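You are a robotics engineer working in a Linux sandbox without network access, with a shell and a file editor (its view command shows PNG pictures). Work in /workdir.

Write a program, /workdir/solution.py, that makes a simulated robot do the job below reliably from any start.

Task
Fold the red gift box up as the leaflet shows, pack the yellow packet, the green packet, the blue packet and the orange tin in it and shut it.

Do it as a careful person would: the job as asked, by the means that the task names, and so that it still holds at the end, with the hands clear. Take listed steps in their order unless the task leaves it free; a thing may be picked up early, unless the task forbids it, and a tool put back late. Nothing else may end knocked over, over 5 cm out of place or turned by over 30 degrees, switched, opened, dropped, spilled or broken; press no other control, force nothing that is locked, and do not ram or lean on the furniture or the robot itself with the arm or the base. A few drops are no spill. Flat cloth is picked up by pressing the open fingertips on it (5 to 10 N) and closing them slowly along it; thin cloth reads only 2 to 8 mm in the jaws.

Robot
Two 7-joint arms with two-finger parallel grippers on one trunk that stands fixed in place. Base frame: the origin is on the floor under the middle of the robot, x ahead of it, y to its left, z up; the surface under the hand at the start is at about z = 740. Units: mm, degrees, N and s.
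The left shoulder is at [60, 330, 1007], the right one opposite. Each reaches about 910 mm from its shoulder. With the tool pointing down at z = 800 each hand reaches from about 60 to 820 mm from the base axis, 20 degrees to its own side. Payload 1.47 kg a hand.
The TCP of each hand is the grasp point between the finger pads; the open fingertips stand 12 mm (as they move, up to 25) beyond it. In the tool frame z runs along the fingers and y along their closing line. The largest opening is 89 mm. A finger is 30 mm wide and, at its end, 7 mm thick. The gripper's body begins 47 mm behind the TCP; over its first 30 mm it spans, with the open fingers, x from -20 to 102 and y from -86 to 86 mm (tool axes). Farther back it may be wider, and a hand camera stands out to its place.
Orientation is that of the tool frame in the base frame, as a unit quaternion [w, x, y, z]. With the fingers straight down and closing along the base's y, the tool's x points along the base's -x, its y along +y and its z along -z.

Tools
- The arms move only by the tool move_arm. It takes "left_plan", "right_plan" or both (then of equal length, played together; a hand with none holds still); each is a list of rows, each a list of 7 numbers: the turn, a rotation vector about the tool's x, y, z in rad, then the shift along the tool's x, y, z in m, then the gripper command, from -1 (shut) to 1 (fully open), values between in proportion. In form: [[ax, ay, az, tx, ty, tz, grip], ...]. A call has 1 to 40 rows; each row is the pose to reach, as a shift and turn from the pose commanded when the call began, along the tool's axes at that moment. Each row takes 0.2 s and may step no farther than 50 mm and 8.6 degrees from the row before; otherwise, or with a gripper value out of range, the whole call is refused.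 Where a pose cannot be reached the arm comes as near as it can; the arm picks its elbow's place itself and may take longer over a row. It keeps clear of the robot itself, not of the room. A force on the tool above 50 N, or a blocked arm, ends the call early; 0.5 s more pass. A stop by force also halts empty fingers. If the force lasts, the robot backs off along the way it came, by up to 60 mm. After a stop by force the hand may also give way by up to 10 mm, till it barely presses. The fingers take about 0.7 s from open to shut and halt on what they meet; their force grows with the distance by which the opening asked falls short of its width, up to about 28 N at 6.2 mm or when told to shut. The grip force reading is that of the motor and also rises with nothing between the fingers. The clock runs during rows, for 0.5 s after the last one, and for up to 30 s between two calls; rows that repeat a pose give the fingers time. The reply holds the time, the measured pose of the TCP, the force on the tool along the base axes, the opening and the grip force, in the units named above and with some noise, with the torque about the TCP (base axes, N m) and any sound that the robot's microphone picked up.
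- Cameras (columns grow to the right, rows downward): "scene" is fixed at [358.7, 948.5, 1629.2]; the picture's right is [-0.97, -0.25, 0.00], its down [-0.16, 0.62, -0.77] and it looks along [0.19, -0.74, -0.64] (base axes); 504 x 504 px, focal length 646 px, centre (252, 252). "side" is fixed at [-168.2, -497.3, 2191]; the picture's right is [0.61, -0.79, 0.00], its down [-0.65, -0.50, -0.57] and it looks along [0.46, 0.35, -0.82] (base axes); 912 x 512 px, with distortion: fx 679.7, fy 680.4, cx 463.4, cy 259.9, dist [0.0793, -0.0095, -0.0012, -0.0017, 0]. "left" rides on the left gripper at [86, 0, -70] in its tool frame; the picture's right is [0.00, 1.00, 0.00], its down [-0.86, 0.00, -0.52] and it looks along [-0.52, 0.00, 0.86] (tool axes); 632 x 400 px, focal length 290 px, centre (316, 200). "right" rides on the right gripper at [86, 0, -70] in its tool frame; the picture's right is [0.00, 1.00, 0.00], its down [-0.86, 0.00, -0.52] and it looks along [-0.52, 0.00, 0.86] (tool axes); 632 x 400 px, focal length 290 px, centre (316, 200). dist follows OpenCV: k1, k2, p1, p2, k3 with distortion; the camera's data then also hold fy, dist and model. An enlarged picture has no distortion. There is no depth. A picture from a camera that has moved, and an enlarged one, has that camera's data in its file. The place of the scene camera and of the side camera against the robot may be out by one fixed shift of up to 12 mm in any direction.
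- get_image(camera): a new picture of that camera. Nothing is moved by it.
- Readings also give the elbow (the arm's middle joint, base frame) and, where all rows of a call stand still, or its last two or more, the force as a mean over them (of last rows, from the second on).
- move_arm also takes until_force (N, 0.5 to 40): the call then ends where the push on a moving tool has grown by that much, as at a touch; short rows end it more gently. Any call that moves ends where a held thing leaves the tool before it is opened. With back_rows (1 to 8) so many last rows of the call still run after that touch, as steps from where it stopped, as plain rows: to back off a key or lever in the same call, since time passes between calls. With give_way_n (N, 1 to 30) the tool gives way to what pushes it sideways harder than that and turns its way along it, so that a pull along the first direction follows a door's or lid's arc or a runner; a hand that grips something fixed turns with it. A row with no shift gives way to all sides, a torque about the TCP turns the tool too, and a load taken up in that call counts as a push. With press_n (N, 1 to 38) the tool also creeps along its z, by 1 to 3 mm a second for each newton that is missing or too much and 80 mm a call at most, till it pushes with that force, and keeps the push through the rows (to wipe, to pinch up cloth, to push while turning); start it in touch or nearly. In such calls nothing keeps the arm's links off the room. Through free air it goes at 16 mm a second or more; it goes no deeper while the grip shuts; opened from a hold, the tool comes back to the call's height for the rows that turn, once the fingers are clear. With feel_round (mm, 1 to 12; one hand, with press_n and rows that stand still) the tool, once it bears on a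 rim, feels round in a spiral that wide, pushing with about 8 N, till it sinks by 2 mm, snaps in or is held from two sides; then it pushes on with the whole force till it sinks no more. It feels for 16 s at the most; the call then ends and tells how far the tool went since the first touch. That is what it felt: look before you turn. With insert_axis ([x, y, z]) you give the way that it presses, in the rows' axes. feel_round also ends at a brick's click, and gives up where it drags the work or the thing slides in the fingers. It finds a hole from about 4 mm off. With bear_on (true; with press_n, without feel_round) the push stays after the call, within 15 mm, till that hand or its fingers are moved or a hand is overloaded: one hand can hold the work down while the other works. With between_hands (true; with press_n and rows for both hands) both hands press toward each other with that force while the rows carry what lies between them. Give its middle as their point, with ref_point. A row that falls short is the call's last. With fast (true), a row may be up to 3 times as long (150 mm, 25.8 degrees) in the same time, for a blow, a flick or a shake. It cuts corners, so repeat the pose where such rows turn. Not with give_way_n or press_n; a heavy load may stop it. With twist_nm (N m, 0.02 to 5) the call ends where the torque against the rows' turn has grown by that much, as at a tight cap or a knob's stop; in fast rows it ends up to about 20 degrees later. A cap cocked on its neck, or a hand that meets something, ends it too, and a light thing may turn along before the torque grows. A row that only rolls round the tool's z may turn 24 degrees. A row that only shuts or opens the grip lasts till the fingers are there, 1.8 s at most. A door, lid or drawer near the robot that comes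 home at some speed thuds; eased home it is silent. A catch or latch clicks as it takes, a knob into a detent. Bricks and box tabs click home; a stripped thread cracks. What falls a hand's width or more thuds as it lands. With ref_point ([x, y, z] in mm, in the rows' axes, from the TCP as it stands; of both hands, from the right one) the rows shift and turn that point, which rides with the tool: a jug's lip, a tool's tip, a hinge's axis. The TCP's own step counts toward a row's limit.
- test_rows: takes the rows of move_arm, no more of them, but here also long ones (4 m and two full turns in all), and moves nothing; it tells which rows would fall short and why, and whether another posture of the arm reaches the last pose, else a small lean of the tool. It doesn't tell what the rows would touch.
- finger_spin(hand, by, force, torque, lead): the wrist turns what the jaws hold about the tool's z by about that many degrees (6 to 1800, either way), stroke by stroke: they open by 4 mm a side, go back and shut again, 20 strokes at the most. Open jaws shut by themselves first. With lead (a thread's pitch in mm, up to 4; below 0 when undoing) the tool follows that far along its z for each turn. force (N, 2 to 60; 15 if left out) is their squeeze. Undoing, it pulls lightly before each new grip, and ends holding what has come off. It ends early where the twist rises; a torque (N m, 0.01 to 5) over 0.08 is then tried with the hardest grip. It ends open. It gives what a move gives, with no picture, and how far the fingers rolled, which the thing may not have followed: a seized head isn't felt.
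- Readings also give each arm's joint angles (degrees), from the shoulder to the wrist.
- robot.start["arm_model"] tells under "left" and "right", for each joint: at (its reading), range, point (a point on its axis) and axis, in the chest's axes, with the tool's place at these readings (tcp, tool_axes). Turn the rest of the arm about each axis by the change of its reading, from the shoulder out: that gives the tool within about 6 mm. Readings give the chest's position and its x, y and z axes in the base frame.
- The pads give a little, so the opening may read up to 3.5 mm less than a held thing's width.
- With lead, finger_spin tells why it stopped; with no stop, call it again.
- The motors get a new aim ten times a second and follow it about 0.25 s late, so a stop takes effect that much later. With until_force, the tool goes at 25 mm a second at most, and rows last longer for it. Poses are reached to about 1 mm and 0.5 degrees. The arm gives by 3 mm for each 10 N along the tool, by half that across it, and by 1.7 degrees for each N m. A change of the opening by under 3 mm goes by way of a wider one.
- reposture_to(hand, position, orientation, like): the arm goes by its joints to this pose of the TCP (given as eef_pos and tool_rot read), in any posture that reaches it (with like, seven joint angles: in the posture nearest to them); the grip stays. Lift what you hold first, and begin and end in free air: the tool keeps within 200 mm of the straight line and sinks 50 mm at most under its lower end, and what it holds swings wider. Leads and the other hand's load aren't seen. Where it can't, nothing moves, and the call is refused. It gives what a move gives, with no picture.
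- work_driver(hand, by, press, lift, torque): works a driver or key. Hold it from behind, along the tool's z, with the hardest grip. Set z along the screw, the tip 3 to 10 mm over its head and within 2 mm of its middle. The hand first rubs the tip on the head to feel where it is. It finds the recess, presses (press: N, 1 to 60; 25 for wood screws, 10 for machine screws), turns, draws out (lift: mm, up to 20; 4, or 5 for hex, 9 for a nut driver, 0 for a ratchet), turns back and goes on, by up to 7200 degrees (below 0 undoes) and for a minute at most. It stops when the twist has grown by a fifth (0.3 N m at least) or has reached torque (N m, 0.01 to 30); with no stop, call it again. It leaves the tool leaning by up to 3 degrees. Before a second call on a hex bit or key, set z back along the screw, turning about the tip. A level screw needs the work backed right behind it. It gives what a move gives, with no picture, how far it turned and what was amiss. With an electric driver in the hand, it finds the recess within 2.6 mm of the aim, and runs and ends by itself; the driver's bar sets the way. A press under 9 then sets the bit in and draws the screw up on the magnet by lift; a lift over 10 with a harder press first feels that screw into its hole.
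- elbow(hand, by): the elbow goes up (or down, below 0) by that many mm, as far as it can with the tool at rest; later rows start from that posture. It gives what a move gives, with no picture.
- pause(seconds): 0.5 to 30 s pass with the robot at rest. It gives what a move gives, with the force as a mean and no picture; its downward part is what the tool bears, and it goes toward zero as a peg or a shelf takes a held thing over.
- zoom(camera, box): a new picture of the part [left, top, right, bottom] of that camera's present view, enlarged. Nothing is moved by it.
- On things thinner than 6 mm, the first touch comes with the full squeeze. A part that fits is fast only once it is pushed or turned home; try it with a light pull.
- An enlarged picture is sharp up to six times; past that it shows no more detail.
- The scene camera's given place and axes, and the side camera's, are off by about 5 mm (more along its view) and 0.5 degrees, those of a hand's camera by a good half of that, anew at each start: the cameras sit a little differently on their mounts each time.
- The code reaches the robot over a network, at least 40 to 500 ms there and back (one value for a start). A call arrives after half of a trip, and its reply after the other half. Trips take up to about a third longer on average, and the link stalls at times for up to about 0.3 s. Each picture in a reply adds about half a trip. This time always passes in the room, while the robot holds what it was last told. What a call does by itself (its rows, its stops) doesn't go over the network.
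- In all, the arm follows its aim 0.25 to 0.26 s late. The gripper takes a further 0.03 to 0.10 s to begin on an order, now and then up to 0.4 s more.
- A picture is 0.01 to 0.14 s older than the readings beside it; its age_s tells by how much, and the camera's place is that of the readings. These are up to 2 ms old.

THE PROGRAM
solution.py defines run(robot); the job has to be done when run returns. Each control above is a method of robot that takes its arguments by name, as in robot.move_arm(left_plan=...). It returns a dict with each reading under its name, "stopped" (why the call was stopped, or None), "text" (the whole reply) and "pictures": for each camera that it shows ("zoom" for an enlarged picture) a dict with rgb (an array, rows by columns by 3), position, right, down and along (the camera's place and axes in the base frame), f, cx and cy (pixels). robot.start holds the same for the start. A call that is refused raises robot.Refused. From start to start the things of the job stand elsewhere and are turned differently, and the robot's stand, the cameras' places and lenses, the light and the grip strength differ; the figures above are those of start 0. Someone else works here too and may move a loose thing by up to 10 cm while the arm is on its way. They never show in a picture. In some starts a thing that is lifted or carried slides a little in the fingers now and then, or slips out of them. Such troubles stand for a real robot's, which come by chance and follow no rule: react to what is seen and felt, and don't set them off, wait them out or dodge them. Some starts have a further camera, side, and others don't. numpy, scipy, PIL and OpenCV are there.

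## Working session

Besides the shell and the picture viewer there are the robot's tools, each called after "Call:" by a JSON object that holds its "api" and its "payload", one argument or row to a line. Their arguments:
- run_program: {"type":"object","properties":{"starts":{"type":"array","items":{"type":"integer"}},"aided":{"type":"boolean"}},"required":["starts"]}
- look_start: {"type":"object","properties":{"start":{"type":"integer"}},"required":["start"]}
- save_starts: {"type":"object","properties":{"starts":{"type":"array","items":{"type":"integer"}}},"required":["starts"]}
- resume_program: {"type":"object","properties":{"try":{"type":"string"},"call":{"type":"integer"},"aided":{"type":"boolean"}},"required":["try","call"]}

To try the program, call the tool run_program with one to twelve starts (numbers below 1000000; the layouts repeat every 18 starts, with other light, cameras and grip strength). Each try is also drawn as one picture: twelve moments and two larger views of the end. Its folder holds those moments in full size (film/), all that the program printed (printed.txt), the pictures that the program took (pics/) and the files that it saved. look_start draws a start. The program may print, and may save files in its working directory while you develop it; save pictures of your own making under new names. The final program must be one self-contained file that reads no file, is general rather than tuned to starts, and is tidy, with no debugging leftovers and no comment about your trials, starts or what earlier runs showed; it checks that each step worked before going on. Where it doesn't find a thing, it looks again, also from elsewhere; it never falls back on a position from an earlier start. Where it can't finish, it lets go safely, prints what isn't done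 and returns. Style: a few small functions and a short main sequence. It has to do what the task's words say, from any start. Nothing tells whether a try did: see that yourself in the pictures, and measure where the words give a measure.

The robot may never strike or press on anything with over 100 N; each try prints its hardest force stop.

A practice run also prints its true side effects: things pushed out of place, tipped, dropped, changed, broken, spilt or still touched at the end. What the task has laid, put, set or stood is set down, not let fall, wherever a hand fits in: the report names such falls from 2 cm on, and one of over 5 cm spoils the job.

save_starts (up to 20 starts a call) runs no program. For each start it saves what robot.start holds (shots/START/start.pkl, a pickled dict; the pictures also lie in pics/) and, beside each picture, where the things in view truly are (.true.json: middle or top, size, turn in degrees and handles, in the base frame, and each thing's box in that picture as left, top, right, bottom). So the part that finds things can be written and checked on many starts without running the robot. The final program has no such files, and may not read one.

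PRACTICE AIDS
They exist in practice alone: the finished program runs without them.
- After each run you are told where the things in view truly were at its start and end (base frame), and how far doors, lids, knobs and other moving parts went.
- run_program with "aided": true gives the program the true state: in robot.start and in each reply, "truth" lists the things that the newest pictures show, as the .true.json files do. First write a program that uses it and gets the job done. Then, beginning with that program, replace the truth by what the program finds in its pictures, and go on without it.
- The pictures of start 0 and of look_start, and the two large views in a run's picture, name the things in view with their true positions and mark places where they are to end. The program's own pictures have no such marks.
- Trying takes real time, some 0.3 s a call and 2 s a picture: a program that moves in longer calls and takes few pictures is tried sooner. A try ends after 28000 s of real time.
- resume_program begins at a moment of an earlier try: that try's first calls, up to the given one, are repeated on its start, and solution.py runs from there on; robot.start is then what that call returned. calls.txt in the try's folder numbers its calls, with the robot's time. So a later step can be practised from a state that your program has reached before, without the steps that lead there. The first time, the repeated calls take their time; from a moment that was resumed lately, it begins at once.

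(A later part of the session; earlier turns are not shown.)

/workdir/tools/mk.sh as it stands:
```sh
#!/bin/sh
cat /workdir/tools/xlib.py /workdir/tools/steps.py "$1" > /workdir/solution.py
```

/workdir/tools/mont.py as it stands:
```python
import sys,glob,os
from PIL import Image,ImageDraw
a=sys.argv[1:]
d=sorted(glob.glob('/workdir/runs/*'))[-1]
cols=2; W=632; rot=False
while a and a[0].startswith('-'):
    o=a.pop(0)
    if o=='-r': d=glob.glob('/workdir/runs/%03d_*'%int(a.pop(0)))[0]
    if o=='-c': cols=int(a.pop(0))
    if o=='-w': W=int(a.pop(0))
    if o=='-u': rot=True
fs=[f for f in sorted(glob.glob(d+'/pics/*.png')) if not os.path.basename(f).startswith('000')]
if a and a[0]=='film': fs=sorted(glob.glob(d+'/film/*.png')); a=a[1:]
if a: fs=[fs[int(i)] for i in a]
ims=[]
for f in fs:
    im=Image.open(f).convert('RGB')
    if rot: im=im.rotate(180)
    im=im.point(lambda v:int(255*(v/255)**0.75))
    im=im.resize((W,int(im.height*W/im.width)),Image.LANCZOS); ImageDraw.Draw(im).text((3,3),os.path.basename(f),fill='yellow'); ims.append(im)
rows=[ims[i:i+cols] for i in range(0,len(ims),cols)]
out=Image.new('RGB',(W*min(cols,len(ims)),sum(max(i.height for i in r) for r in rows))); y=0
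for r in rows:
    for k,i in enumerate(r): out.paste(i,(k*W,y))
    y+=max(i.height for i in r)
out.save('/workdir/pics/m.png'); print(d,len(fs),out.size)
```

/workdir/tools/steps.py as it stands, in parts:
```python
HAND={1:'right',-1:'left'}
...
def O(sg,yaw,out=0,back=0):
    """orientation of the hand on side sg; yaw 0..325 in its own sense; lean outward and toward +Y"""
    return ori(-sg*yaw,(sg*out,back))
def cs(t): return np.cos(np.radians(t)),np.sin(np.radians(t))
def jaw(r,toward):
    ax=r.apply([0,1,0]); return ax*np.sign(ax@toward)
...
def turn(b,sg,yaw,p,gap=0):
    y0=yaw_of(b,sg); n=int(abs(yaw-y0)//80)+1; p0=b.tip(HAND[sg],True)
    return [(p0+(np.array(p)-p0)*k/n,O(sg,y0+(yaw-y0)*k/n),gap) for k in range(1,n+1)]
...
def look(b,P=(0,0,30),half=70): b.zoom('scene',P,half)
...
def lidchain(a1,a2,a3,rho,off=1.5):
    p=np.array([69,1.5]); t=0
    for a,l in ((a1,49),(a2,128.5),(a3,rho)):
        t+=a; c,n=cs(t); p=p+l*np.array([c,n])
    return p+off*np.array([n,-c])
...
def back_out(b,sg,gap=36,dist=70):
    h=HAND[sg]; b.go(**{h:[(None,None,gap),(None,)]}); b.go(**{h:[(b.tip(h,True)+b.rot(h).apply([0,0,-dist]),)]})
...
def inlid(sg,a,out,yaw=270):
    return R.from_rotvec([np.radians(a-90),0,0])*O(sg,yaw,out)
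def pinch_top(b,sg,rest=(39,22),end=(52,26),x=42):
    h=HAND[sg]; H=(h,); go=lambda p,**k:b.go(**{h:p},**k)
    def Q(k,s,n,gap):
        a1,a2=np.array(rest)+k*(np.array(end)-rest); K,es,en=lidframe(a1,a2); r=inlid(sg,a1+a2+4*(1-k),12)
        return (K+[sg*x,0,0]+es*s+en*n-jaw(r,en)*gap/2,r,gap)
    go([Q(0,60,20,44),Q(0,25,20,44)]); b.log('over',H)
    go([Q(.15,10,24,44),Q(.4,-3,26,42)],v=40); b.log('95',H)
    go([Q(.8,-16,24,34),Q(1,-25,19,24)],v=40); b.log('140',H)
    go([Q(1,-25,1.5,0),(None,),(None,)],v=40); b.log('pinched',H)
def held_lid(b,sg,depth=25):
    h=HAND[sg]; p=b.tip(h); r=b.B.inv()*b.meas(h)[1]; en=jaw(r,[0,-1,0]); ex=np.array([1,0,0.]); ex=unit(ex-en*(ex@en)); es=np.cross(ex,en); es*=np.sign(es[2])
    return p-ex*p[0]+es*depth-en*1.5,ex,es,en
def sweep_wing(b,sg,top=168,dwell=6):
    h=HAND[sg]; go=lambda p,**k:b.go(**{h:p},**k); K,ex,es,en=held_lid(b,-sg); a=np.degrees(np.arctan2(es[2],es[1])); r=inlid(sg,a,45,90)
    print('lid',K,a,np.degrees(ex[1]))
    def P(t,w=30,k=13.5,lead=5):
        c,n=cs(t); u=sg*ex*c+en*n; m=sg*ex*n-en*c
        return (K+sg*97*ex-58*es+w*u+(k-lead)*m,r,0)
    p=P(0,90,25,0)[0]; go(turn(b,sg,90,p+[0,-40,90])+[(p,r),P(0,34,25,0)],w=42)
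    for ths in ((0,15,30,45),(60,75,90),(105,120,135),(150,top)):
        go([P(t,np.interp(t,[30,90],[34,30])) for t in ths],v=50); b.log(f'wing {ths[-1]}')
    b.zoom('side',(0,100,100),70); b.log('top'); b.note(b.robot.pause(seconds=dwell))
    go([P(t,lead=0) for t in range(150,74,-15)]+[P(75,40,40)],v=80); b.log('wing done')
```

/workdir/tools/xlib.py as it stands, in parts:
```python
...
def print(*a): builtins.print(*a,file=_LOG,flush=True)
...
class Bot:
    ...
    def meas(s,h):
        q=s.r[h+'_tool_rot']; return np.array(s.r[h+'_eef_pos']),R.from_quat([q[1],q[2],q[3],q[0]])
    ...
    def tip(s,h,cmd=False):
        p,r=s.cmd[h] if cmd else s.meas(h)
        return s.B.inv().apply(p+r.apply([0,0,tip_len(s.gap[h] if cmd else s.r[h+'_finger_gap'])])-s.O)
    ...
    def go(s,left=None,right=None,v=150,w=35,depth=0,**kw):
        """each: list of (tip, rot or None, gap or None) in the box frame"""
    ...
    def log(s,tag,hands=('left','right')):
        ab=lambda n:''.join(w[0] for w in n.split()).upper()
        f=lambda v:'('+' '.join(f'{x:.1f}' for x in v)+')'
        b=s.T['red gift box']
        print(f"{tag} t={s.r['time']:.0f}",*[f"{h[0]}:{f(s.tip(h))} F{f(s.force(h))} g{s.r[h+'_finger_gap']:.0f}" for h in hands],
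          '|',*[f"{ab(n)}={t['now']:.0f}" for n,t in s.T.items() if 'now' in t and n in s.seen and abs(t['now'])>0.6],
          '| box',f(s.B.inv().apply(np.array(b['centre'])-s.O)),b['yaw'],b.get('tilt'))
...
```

Call:
{"api": "resume_program", "payload": {
  "try": "036_start0",
  "call": 158,
  "aided": true
}}

```text
start 0: the program ran to its end; ended at 424 s after 17 calls; force stops 0; side effects: gift flap is still touched; picture: runs/037_start0/film.png
truly, at the start (base frame, mm): red gift box middle [554.0, 146.0, 741.0], turned -91.0 degrees; yellow packet middle [700.0, -90.0, 749.0], turned -161.0 degrees; red gift box inside top [556.0, 146.0, 743.0], turned -91.0 degrees; green packet middle [490.0, -92.0, 749.0], turned -72.0 degrees; blue packet middle [393.0, -120.0, 749.0], turned 62.0 degrees; orange tin middle [686.0, -182.0, 749.0], turned 95.0 degrees; herb basket middle [519.0, -275.0, 767.0], turned 90.0 degrees; spreader disc middle [414.0, -280.0, 748.0], turned 90.0 degrees; red gift box right front ear middle [457.0, 21.0, 741.0], turned to -0.0 degrees (shut 90.0, open 0.0); riser stem middle [634.0, -285.0, 822.0], turned 90.0 degrees; red gift box right side middle [552.0, 20.0, 741.0], turned to 0.0 degrees (shut 90.0, open 0.0); red gift box left front ear middle [461.0, 273.0, 741.0], turned to -0.0 degrees (shut 90.0, open 0.0); red gift box wall top middle [433.0, 148.0, 741.0], turned to -0.0 degrees (shut 90.0, open 0.0); red gift box front wall middle [460.0, 147.0, 741.0], turned to -0.0 degrees (shut 90.0, open 0.0); red gift box inner wall middle [405.0, 148.0, 741.0], turned to -0.0 degrees (shut 90.0, open 0.0); red tea plaque middle [384.0, -390.0, 766.0], turned -90.0 degrees
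truly, at the end (base frame, mm): red gift box middle [441.0, 149.0, 748.0], turned -89.0 degrees; yellow packet middle [700.0, -90.0, 749.0], turned -161.0 degrees; red gift box inside top [443.0, 149.0, 749.0], turned -89.0 degrees; green packet middle [490.0, -92.0, 749.0], turned -72.0 degrees; blue packet middle [393.0, -120.0, 749.0], turned 62.0 degrees; orange tin middle [686.0, -182.0, 749.0], turned 95.0 degrees; red gift box lid flap middle [574.0, 151.0, 882.0], turned to 50.2 degrees (shut 90.0, open 0.0); red gift box right lid wing middle [575.0, 35.0, 807.0], turned to 0.1 degrees (shut 90.0, open 0.0); red gift box lid middle [573.0, 150.0, 804.0], turned to 77.8 degrees (shut 90.0, open 0.0); red gift box left lid wing middle [572.0, 266.0, 807.0], turned to 0.1 degrees (shut 90.0, open 0.0); red gift box right back ear middle [511.0, 75.0, 767.0], turned to 87.6 degrees (shut 90.0, open 0.0); red gift box right side middle [445.0, 47.0, 772.0], turned to 88.7 degrees (shut 90.0, open 0.0); red gift box left back ear middle [510.0, 224.0, 767.0], turned to 86.3 degrees (shut 90.0, open 0.0); red gift box back wall middle [535.0, 150.0, 741.0], turned to 5.0 degrees (shut 90.0, open 0.0); red gift box left side middle [442.0, 251.0, 772.0], turned to 88.6 degrees (shut 90.0, open 0.0); red gift box right front ear middle [379.0, 75.0, 779.0], turned to 89.6 degrees (shut 90.0, open 0.0)
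truly, parts that move: red gift box right front ear turns from 90 (shut) to 0 (open) degrees: -0 at the start, -0 to 90 on the way, 89.6 at the end; red gift box right side turns from 90 (shut) to 0 (open) degrees: 0 at the start, 0 to 88.8 on the way, 88.7 at the end; red gift box left front ear turns from 90 (shut) to 0 (open) degrees: -0 at the start, -0 to 90 on the way, 89.6 at the end; red gift box wall top turns from 90 (shut) to 0 (open) degrees: -0 at the start, -0 to 77 on the way, 73.9 at the end; red gift box front wall turns from 90 (shut) to 0 (open) degrees: -0 at the start, -0 to 90.5 on the way, 89.7 at the end; red gift box inner wall turns from 90 (shut) to 0 (open) degrees: -0 at the start, -0 to 105 on the way, 105 at the end; red gift box right back ear turns from 90 (shut) to 0 (open) degrees: 87.7 at the start, 87.5 to 89.3 on the way, 87.6 at the end; red gift box back wall turns from 90 (shut) to 0 (open) degrees: 0 at the start, 0 to 86.5 on the way, 5 at the end
```

```bash
cd /workdir; tools/lg | tail -22; python tools/mont.py -c 2 -w 600 2 3
```

```text
/workdir/runs/037_start0
start t=391 l:(-61.2 124.4 262.6) F(-0.0 -0.8 0.4) g30 r:(23.9 -66.2 21.9) F(1.0 -2.1 4.3) g10 | WT=76 IW=105 LF=58 BW=39 | box (0.0 0.0 2.0) -90.0 0
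   ! left hand out of reach, approached as far as the arm can: row 4 (row 4: the arm is stretched; short by 8.0 mm and 2.0 degrees)
over t=394 l:(-43.9 195.2 201.4) F(-0.0 -0.3 -0.3) g45 | WT=76 IW=105 LF=58 L=22 | box (0.0 0.0 2.0) -90.0 0
95 t=396 l:(-43.7 148.2 155.3) F(-0.4 0.8 2.6) g43 | WT=75 IW=105 LF=61 L=29 | -90.0 0
140 t=398 l:(-43.7 114.5 145.9) F(-0.2 0.2 2.9) g21 | WT=75 IW=105 LF=42 L=83 | box (-0.0 -1.0 2.0) -90.0 0
pinched t=400 l:(-43.3 121.9 148.3) F(-1.0 3.2 12.5) g16 | WT=75 IW=105 LF=50 L=79 | box (0.0 0.0 2.0) -90.0 0
free t=402 l:(-43.0 122.4 148.3) F(-1.7 3.0 11.3) g16 r:(64.0 -69.0 77.0) F(0.7 -1.4 -0.6) g36 | WT=74 IW=105 LF=51 L=78 | box (2.0 -1.0 8.0) -89.0 5
lid [  0.  128.4 172.6] 79.01922909516217 -0.328773165125958
   resync right [0.  1.4 4.9]
wing 45 t=411 l:(-42.9 122.6 148.2) F(-0.6 2.5 11.8) g16 r:(124.5 97.0 118.2) F(-0.1 0.8 -0.4) g0 | LF=50 BW=5 L=78 | box (2.0 -2.0 8.0) -89.0 5
wing 90 t=413 l:(-42.9 122.6 148.3) F(-0.2 3.1 10.2) g16 r:(103.7 86.0 121.4) F(0.2 1.2 0.8) g0 | LF=50 BW=5 L=78 | box (2.0 -2.0 8.0) -89.0 5
wing 135 t=414 l:(-42.9 122.6 148.3) F(-0.6 3.8 10.9) g16 r:(81.7 87.5 118.9) F(-0.8 0.2 0.0) g0 | WT=74 LF=50 BW=5 L=78 | box (2.0 -2.0 8.0) -89.0 5
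wing 168 t=415 l:(-42.9 122.6 148.3) F(-0.9 3.0 11.8) g16 r:(67.9 99.6 116.7) F(-0.2 -0.4 0.0) g0 | LF=50 BW=5 L=78 | box (2.0 -2.0 8.0) -89.0 5
top t=415 l:(-42.9 122.6 148.3) F(-0.9 3.0 11.8) g16 r:(67.9 99.6 116.7) F(-0.2 -0.4 0.0) g0 | LF=50 BW=5 L=78 | box (2.0 -2.0 8.0) -89.0 5
wing done t=424 l:(-42.9 122.6 148.3) F(-1.2 4.2 10.9) g15 r:(142.2 84.9 119.1) F(-0.1 0.5 0.5) g0 | LF=50 BW=5 L=78 | box (2.0 -2.0 8.0) -89.0 5
end t=424 l:(-42.9 122.6 148.3) F(-1.2 4.2 10.9) g15 r:(142.2 84.9 119.1) F(-0.1 0.5 0.5) g0 | LF=50 BW=5 L=78 | box (2.0 -2.0 8.0) -89.0 5
175 424.1 s zoom
19:00:37
/workdir/runs/037_start0 2 (1200, 600)
```

View /workdir/pics/m.png

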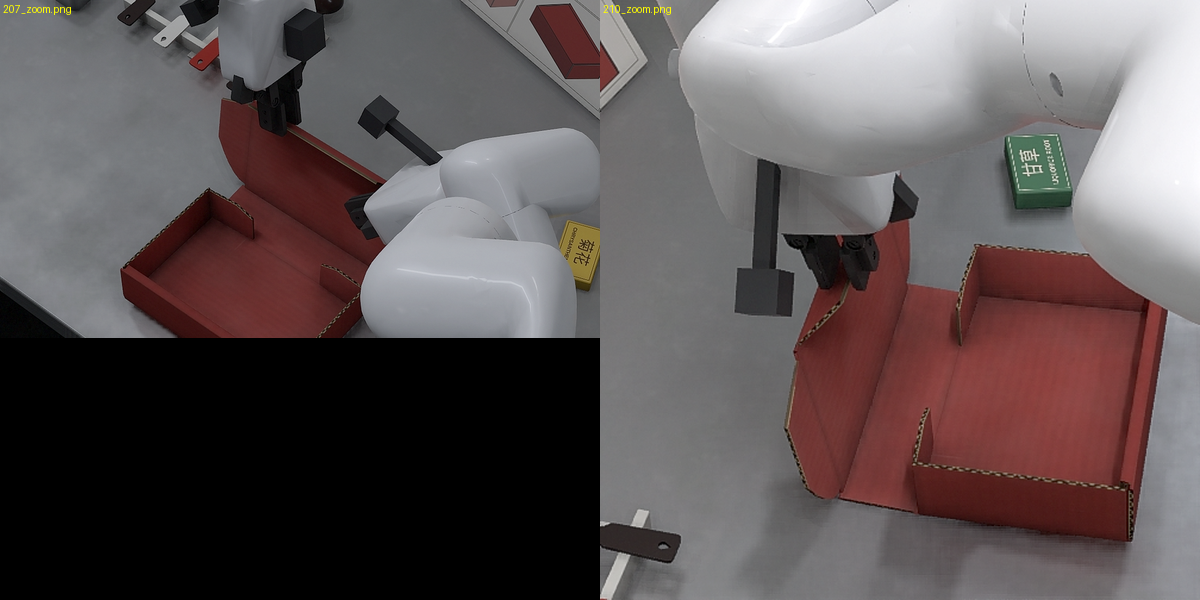

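```bash
cd /workdir
python - <<'E'
s=open('/workdir/tools/steps.py').read()
a=s.index("def pinch_top("); b=s.index('def held_lid(')
s=s[:a]+'''def grab_wing(b,sg,K,a):
    h=HAND[sg]; go=lambda p,**k:b.go(**{h:p},**k); c,n=cs(a); r=inlid(sg,a,45,90); d=r.apply([0,0,-1]); p=K+[sg*100,0,0]-53*np.array([0,c,n])
    go(turn(b,sg,180,(sg*190,-10,150),50)+turn(b,sg,90,p+d*90,50)[-1:]+[(p+d*70,r),(p,r)],w=42); go([(None,None,0),(None,),(None,)]); b.log('wing held')
def pinch_top(b,sg,K,a,x=42):
    h=HAND[sg]; H=(h,); go=lambda p,**k:b.go(**{h:p},**k); c,n=cs(a); es,en=np.array([0,c,n]),np.array([0,-n,c]); r=inlid(sg,a,12)
    def Q(s,n,gap): return (K+[sg*x,0,0]+es*s+en*n-jaw(r,en)*gap/2,r,gap)
    go([Q(50,22,42),Q(25,22,42)],w=42); b.log('over',H)
    go([Q(10,24,42),Q(-7,26,40)],v=40); b.log('95',H)
    go([Q(-19,24,32),Q(-28,18,22)],v=40); b.log('140',H)
    go([Q(-27,1.5,0),(None,),(None,)],v=40); b.log('pinched')
'''+s[b:]
open('/workdir/tools/steps.py','w').write(s)
E
cat > exp/e9.py <<'E'
def run(robot):
    b=Bot(robot); b.log('start')
    def G(a1,a2,a3,gap=0,rho=14):
        y,z=lidchain(a1,a2,a3,rho,0); return ((-10,y,z),O(-1,270,0,90-a1-a2-a3),gap)
    b.go(left=[G(42,22,80),G(54,25,55)],v=100); b.log('rest')
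    back_out(b,1); b.log('free'); K=b.tip('left')+b.B.inv().apply(b.meas('left')[1].apply([0,0,14])); K[0]=0; print(K)
    grab_wing(b,1,K,79); back_out(b,-1,30,50); b.log('let go'); pinch_top(b,-1,K,79); look(b,(0,100,80),110); back_out(b,1,30,60); b.log('free'); sweep_wing(b,1); look(b,(0,100,80),110); b.log('end')
E
sed -i 's/p=P(0,90,25,0)\[0\]; go(turn(b,sg,90,p+\[0,-40,90\])+\[(p,r),P(0,34,25,0)\],w=42)/go([P(0,70,25,0),P(0,34,25,0)],w=42)/' tools/steps.py
tools/mk.sh exp/e9.py
```

```text
(no output)
```

Call:
{"api": "resume_program", "payload": {
  "try": "036_start0",
  "call": 154,
  "aided": true
}}

```text
start 0: the program ran to its end; ended at 428 s after 25 calls; force stops 0; side effects: gift lid is still touched; gift flap is still touched; picture: runs/038_start0/film.png
truly, at the start (base frame, mm): red gift box middle [554.0, 146.0, 741.0], turned -91.0 degrees; yellow packet middle [700.0, -90.0, 749.0], turned -161.0 degrees; red gift box inside top [556.0, 146.0, 743.0], turned -91.0 degrees; green packet middle [490.0, -92.0, 749.0], turned -72.0 degrees; blue packet middle [393.0, -120.0, 749.0], turned 62.0 degrees; orange tin middle [686.0, -182.0, 749.0], turned 95.0 degrees; herb basket middle [519.0, -275.0, 767.0], turned 90.0 degrees; spreader disc middle [414.0, -280.0, 748.0], turned 90.0 degrees; red gift box right front ear middle [457.0, 21.0, 741.0], turned to -0.0 degrees (shut 90.0, open 0.0); riser stem middle [634.0, -285.0, 822.0], turned 90.0 degrees; red gift box right side middle [552.0, 20.0, 741.0], turned to 0.0 degrees (shut 90.0, open 0.0); red gift box left front ear middle [461.0, 273.0, 741.0], turned to -0.0 degrees (shut 90.0, open 0.0); red gift box wall top middle [433.0, 148.0, 741.0], turned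 to -0.0 degrees (shut 90.0, open 0.0); red gift box front wall middle [460.0, 147.0, 741.0], turned to -0.0 degrees (shut 90.0, open 0.0); red gift box inner wall middle [405.0, 148.0, 741.0], turned to -0.0 degrees (shut 90.0, open 0.0); red tea plaque middle [384.0, -390.0, 766.0], turned -90.0 degrees
truly, at the end (base frame, mm): red gift box middle [439.0, 153.0, 742.0], turned -90.0 degrees; yellow packet middle [700.0, -90.0, 749.0], turned -161.0 degrees; red gift box inside top [441.0, 153.0, 743.0], turned -90.0 degrees; green packet middle [490.0, -92.0, 749.0], turned -72.0 degrees; blue packet middle [393.0, -120.0, 749.0], turned 62.0 degrees; orange tin middle [686.0, -182.0, 749.0], turned 95.0 degrees; red gift box lid flap middle [558.0, 154.0, 884.0], turned to 172.0 degrees (shut 90.0, open 0.0); red gift box right lid wing middle [536.0, 56.0, 847.0], turned to 87.6 degrees (shut 90.0, open 0.0); red gift box lid middle [554.0, 154.0, 840.0], turned to 34.3 degrees (shut 90.0, open 0.0); red gift box left lid wing middle [554.0, 269.0, 843.0], turned to 0.1 degrees (shut 90.0, open 0.0); red gift box right back ear middle [506.0, 79.0, 767.0], turned to 87.5 degrees (shut 90.0, open 0.0); red gift box right side middle [439.0, 51.0, 767.0], turned to 88.7 degrees (shut 90.0, open 0.0); red gift box left back ear middle [507.0, 228.0, 767.0], turned to 86.2 degrees (shut 90.0, open 0.0); red gift box back wall middle [526.0, 153.0, 760.0], turned to 45.8 degrees (shut 90.0, open 0.0); red gift box left side middle [440.0, 256.0, 766.0], turned to 88.6 degrees (shut 90.0, open 0.0); red gift box right front ear middle [373.0, 81.0, 767.0], turned to 89.6 degrees (shut 90.0, open 0.0)
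truly, parts that move: red gift box right front ear turns from 90 (shut) to 0 (open) degrees: -0 at the start, -0 to 90 on the way, 89.6 at the end; red gift box right side turns from 90 (shut) to 0 (open) degrees: 0 at the start, 0 to 88.8 on the way, 88.7 at the end; red gift box left front ear turns from 90 (shut) to 0 (open) degrees: -0 at the start, -0 to 90 on the way, 89.6 at the end; red gift box wall top turns from 90 (shut) to 0 (open) degrees: -0 at the start, -0 to 77 on the way, 74.2 at the end; red gift box front wall turns from 90 (shut) to 0 (open) degrees: -0 at the start, -0 to 90.5 on the way, 89.7 at the end; red gift box inner wall turns from 90 (shut) to 0 (open) degrees: -0 at the start, -0 to 104.7 on the way, 104.7 at the end; red gift box right back ear turns from 90 (shut) to 0 (open) degrees: 87.7 at the start, 87.5 to 89.3 on the way, 87.5 at the end; red gift box back wall turns from 90 (shut) to 0 (open) degrees: 0 at the start, 0 to 86.5 on the way, 45.8 at the end
```

```bash
cd /workdir; tools/lg | tail -32; python tools/mont.py -c 3 -w 450 2 3 4
```

```text
/workdir/runs/038_start0
start t=385 l:(-10.4 180.9 125.1) F(0.6 0.8 1.6) g3 r:(24.6 -66.0 22.1) F(-0.4 0.1 0.5) g10 | LF=106 WT=76 IW=105 L=28 | box (0.0 0.0 2.0) -90.0 0
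rest t=387 l:(-10.9 113.9 179.2) F(2.1 0.4 -1.9) g3 r:(24.4 -65.8 22.2) F(-1.1 0.5 1.0) g10 | LF=56 WT=76 IW=105 L=25 | box (0.0 0.0 2.0) -90.0 0
free t=390 l:(-10.9 114.1 179.4) F(-0.0 -0.4 -0.1) g3 r:(66.6 -65.2 79.8) F(-0.6 -0.8 0.3) g36 | LF=57 WT=74 IW=105 L=25 | box (-1.0 -1.0 3.0) -90.0 1
[  0.  123.9 169.3]
wing held t=400 l:(-10.5 113.8 179.4) F(-0.6 -2.6 1.5) g3 r:(102.5 114.4 118.3) F(1.4 1.4 0.2) g3 | LF=55 WT=74 L=27 BW=51 | box (-1.0 0.0 3.0) -91.0 1
let go t=403 l:(-10.2 77.1 215.9) F(-0.3 -0.6 -0.5) g30 r:(101.2 113.2 118.9) F(0.3 -0.2 0.6) g3 | LF=55 WT=74 L=27 BW=51 | box (-2.0 -1.0 3.0) -90.0 1
over t=405 l:(-40.5 127.6 197.2) F(0.3 -0.0 0.2) g42 | LF=55 WT=74 L=27 BW=51 | box (-2.0 0.0 3.0) -90.0 1
95 t=407 l:(-41.7 116.5 168.0) F(1.4 0.3 2.4) g40 | LF=96 L=29 BW=50 | box (-2.0 -2.0 3.0) -90.0 1
140 t=408 l:(-42.3 113.4 147.7) F(0.2 0.7 4.4) g22 | LF=135 L=34 RLW=-1 BW=45 | box (-2.0 -3.0 4.0) -91.0 1
pinched t=410 l:(-42.5 117.2 145.9) F(0.0 0.1 3.7) g6 r:(101.2 113.1 118.0) F(-0.3 -1.0 0.6) g3 | LF=172 L=33 BW=46 | box (2.0 -6.0 4.0) -90.0 1
free t=412 l:(-41.7 117.0 145.4) F(0.7 0.1 2.0) g6 r:(139.8 120.6 160.2) F(-0.7 -0.5 0.1) g30 | LF=172 WT=74 L=34 BW=45 | box (1.0 -7.0 4.0) -90.0 1
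lid [ -0.  123.7 169.6] 78.62862765593519 0.2989844603980707
wing 45 t=415 l:(-40.3 115.2 145.6) F(-0.0 -4.7 2.7) g6 r:(129.2 98.6 116.2) F(1.3 3.8 -2.0) g0 | LF=172 L=34 RLW=22 BW=44 | box (-2.0 -14.0 5.0) -93.0 2
wing 90 t=417 l:(-44.7 115.8 145.3) F(-5.0 -3.6 2.2) g6 r:(112.4 85.5 117.5) F(3.8 3.7 -1.9) g0 | LF=172 L=33 RLW=64 BW=44 | box (-7.0 -14.0 5.0) -93.0 2
wing 135 t=418 l:(-46.4 118.2 145.3) F(-3.9 0.4 1.1) g6 r:(84.3 85.8 118.9) F(4.3 -0.8 -0.5) g0 | LF=172 L=32 RLW=130 BW=46 | box (-6.0 -6.0 2.0) -90.0 0
wing 168 t=419 l:(-48.1 120.3 144.8) F(-5.9 3.9 0.6) g6 r:(73.0 95.9 115.8) F(6.9 -4.1 1.9) g0 | LF=172 L=35 RLW=149 BW=45 | box (-5.0 -1.0 2.0) -89.0 0
top t=419 l:(-48.1 120.3 144.8) F(-5.9 3.9 0.6) g6 r:(73.0 95.9 115.8) F(6.9 -4.1 1.9) g0 | LF=172 L=35 RLW=149 BW=45 | box (-5.0 -1.0 2.0) -89.0 0
wing done t=428 l:(-41.6 117.4 145.5) F(0.4 0.6 1.8) g6 r:(143.2 83.9 120.0) F(0.7 -0.0 0.1) g0 | LF=172 L=34 RLW=88 BW=46 | box (-1.0 -4.0 2.0) -90.0 0
end t=428 l:(-41.6 117.4 145.5) F(0.4 0.6 1.8) g6 r:(143.2 83.9 120.0) F(0.7 -0.0 0.1) g0 | LF=172 L=34 RLW=88 BW=46 | box (-1.0 -4.0 2.0) -90.0 0
179 427.9 s zoom
19:06:38
/workdir/runs/038_start0 3 (1350, 450)
```

View /workdir/pics/m.png

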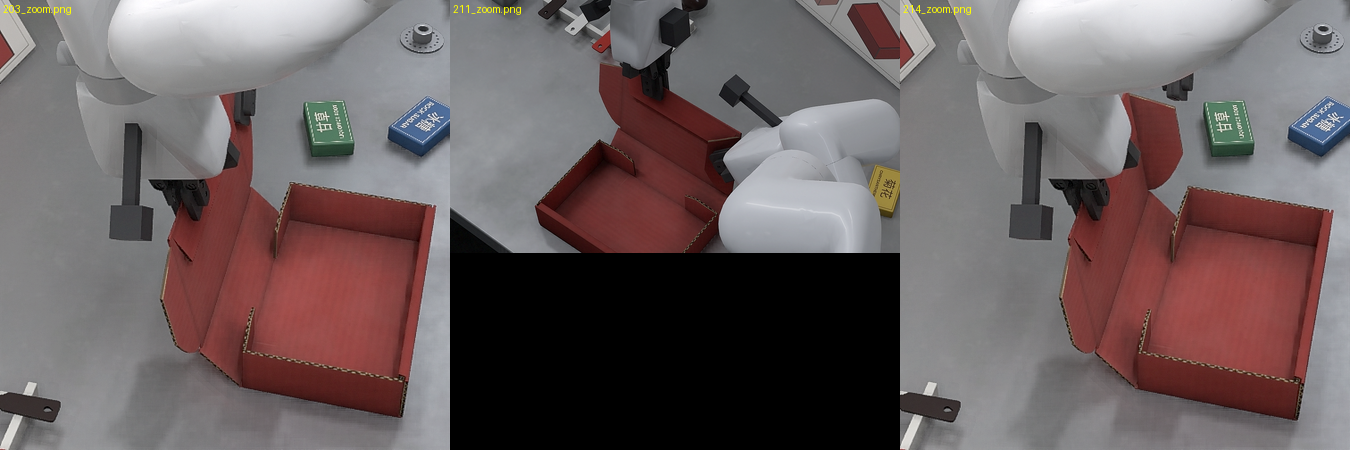

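```bash
cd /workdir; cat tools/xlib.py
```

```text
import numpy as np
from scipy.spatial.transform import Rotation as R
TABLE=740.0
np.set_printoptions(suppress=True,precision=1)
import builtins
_LOG=open('log.txt','w')
def print(*a): builtins.print(*a,file=_LOG,flush=True)
def unit(v):
    v=np.asarray(v,float); return v/np.linalg.norm(v)
def tip_len(gap):
    return -29.9+55*np.sqrt(1-((gap/2-9)/55)**2)
def ori(yaw=0,lean=(0,0)):
    """box-frame orientation; yaw 0: camera toward -Y, jaws along X; lean: degrees by which the wrist leans toward +X,+Y"""
    base=R.from_matrix(np.array([[0,-1,0],[-1,0,0],[0,0,-1]]).T)
    return R.from_rotvec(np.radians([-lean[1],lean[0],0]))*R.from_euler('z',yaw,degrees=True)*base
class Bot:
    def __init__(s,robot):
        s.robot=robot; s.r=robot.start; s.cmd={}; s.gap={}; s.T={}
        for h in ('left','right'):
            s.sync(h); s.gap[h]=float(np.clip(s.r[h+'_finger_gap'],0,89))
            if s.gap[h]<4: s.gap[h]=0
        s.note(s.r); s.cams=dict(robot.start.get('pictures') or {})
        for c in ('scene','side'):
            if c not in s.cams: s.cams[c]=s.pic(c)
        s.setbox()
    def note(s,r):
        s.r={**s.r,**r}; s.seen=set()
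        for t in r.get('truth',[]):
            n=t['name'].replace('red gift box ',''); s.T[n]=t; s.seen.add(n)
    def setbox(s):
        b=s.T['red gift box']; s.O=np.array([b['centre'][0],b['centre'][1],TABLE]); s.B=R.from_euler('z',b['yaw'],degrees=True)
    def meas(s,h):
        q=s.r[h+'_tool_rot']; return np.array(s.r[h+'_eef_pos']),R.from_quat([q[1],q[2],q[3],q[0]])
    def sync(s,h,k=.6):
        p,r=s.meas(h); f=r.inv().apply(s.r[h+'_force'])
        s.cmd[h]=(p-r.apply(f*k),r)
    def tip(s,h,cmd=False):
        p,r=s.cmd[h] if cmd else s.meas(h)
        return s.B.inv().apply(p+r.apply([0,0,tip_len(s.gap[h] if cmd else s.r[h+'_finger_gap'])])-s.O)
    def rot(s,h): return s.B.inv()*s.cmd[h][1]
    def force(s,h): return s.B.inv().apply(s.r[h+'_force'])
    def go(s,left=None,right=None,v=150,w=35,depth=0,**kw):
        """each: list of (tip, rot or None, gap or None) in the box frame"""
        P={h:p for h,p in (('left',left),('right',right)) if p}
        n=max(len(p) for p in P.values())
        cur={h:(s.tip(h,True),s.rot(h),s.gap[h]) for h in P}; out={h:[] for h in P}; ends=[]
        for i in range(n):
            nxt={};k=1
            for h,p in P.items():
                a=cur[h]; q=list(p[min(i,len(p)-1)])+[None,None]
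                b=(a[0] if q[0] is None else np.array(q[0],float),a[1] if q[1] is None else q[1],a[2] if q[2] is None else q[2]); nxt[h]=b
                k=max(k,np.linalg.norm(b[0]-a[0])/(v*.2),np.degrees((a[1].inv()*b[1]).magnitude())/(w*.2),abs(b[2]-a[2])/22)
            k=int(np.ceil(k-1e-6))
            for h in P:
                a,b=cur[h],nxt[h]; rv=(a[1].inv()*b[1]).as_rotvec()
                for j in range(1,k+1):
                    t=j/k; r=s.B*a[1]*R.from_rotvec(rv*t); g=a[2]+(b[2]-a[2])*t
                    out[h].append((s.O+s.B.apply(a[0]+(b[0]-a[0])*t)-r.apply([0,0,tip_len(g)]),r,g))
            cur=nxt; ends.append(len(out[h]))
        N=len(next(iter(out.values())))
        for i in range(0,N,40):
            args={}
            for h in P:
                p0,r0=s.cmd[h]
                args[h+'_plan']=[[*(r0.inv()*r).as_rotvec(),*(r0.inv().apply(p-p0)/1000),float(np.clip(g/44.5-1,-1,1))] for p,r,g in out[h][i:i+40]]
            s.note(s.robot.move_arm(**args,**kw))
            odd=[l for l in s.r['text'].split('\n') if not l.startswith(('time','left_','right_','chest','left joints','right joints','stops so far','truth'))]
            if odd: print('   !',' / '.join(l[:150] for l in odd if 'as much as was asked' not in l) or 'touch')
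            for h in P:
                p,r,g=out[h][i:i+40][-1]; s.gap[h]=g
                if s.r['stopped'] or 'press_n' in kw or 'give_way_n' in kw or any('reach' in l or 'short' in l for l in odd): s.sync(h,0 if 'now the measured' in (s.r['stopped'] or '') else .6)
                else:
                    s.cmd[h]=(p,r); e=np.linalg.norm(s.meas(h)[0]-p)
                    if e>4.5 and np.linalg.norm(s.r[h+'_force'])<1.8: print('   resync',h,s.B.inv().apply(s.meas(h)[0]-p)); s.sync(h)
            if s.r['stopped']:
                if 'left the tool' in s.r['stopped'] and depth<3 and 'until_force' not in kw:
                    rest={h:[P[h][-1]] for h in P}
                    row=int(s.r['stopped'].split()[3])+i
                    k=next((j for j,e in enumerate(ends) if e>=row),n-1)
                    rest={h:P[h][min(k,len(P[h])-1):] for h in P}
                    return s.go(**rest,v=v,w=w,depth=depth+1,**kw)
                break
        return s.r
    def pic(s,c): s.note(s.robot.get_image(camera=c)); return s.r['pictures'][c]
    def zoom(s,c,P,half=70):
        cam=s.cams[c]; d=s.O+s.B.apply(P)-cam['position']; z=d@cam['along']
        u,v=cam['cx']+cam['f']*(d@cam['right'])/z,cam['cy']+cam['f']*(d@cam['down'])/z
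        k=1.78 if c=='side' else 1
        s.note(s.robot.zoom(camera=c,box=[int(u-half*k),int(v-half),int(u+half*k),int(v+half)]))
    def log(s,tag,hands=('left','right')):
        ab=lambda n:''.join(w[0] for w in n.split()).upper()
        f=lambda v:'('+' '.join(f'{x:.1f}' for x in v)+')'
        b=s.T['red gift box']
        print(f"{tag} t={s.r['time']:.0f}",*[f"{h[0]}:{f(s.tip(h))} F{f(s.force(h))} g{s.r[h+'_finger_gap']:.0f}" for h in hands],
          '|',*[f"{ab(n)}={t['now']:.0f}" for n,t in s.T.items() if 'now' in t and n in s.seen and abs(t['now'])>0.6],
          '| box',f(s.B.inv().apply(np.array(b['centre'])-s.O)),b['yaw'],b.get('tilt'))
def camzoom(b,h,P,half):
    p,r=b.meas(h); c=p+r.apply([86,0,-70]); d=b.O+b.B.apply(P)-c
    z=d@r.apply([-.518,0,.855]); u=316+290*(d@r.apply([0,1,0]))/z; v=200+290*(d@r.apply([-.855,0,-.518]))/z
    print('zoom at',round(u),round(v),'dist',round(z))
    u=np.clip(u,half*1.58,632-half*1.58); v=np.clip(v,half,400-half)
    b.note(b.robot.zoom(camera=h,box=[int(u-half*1.58),int(v-half),int(u+half*1.58),int(v+half)]))
```

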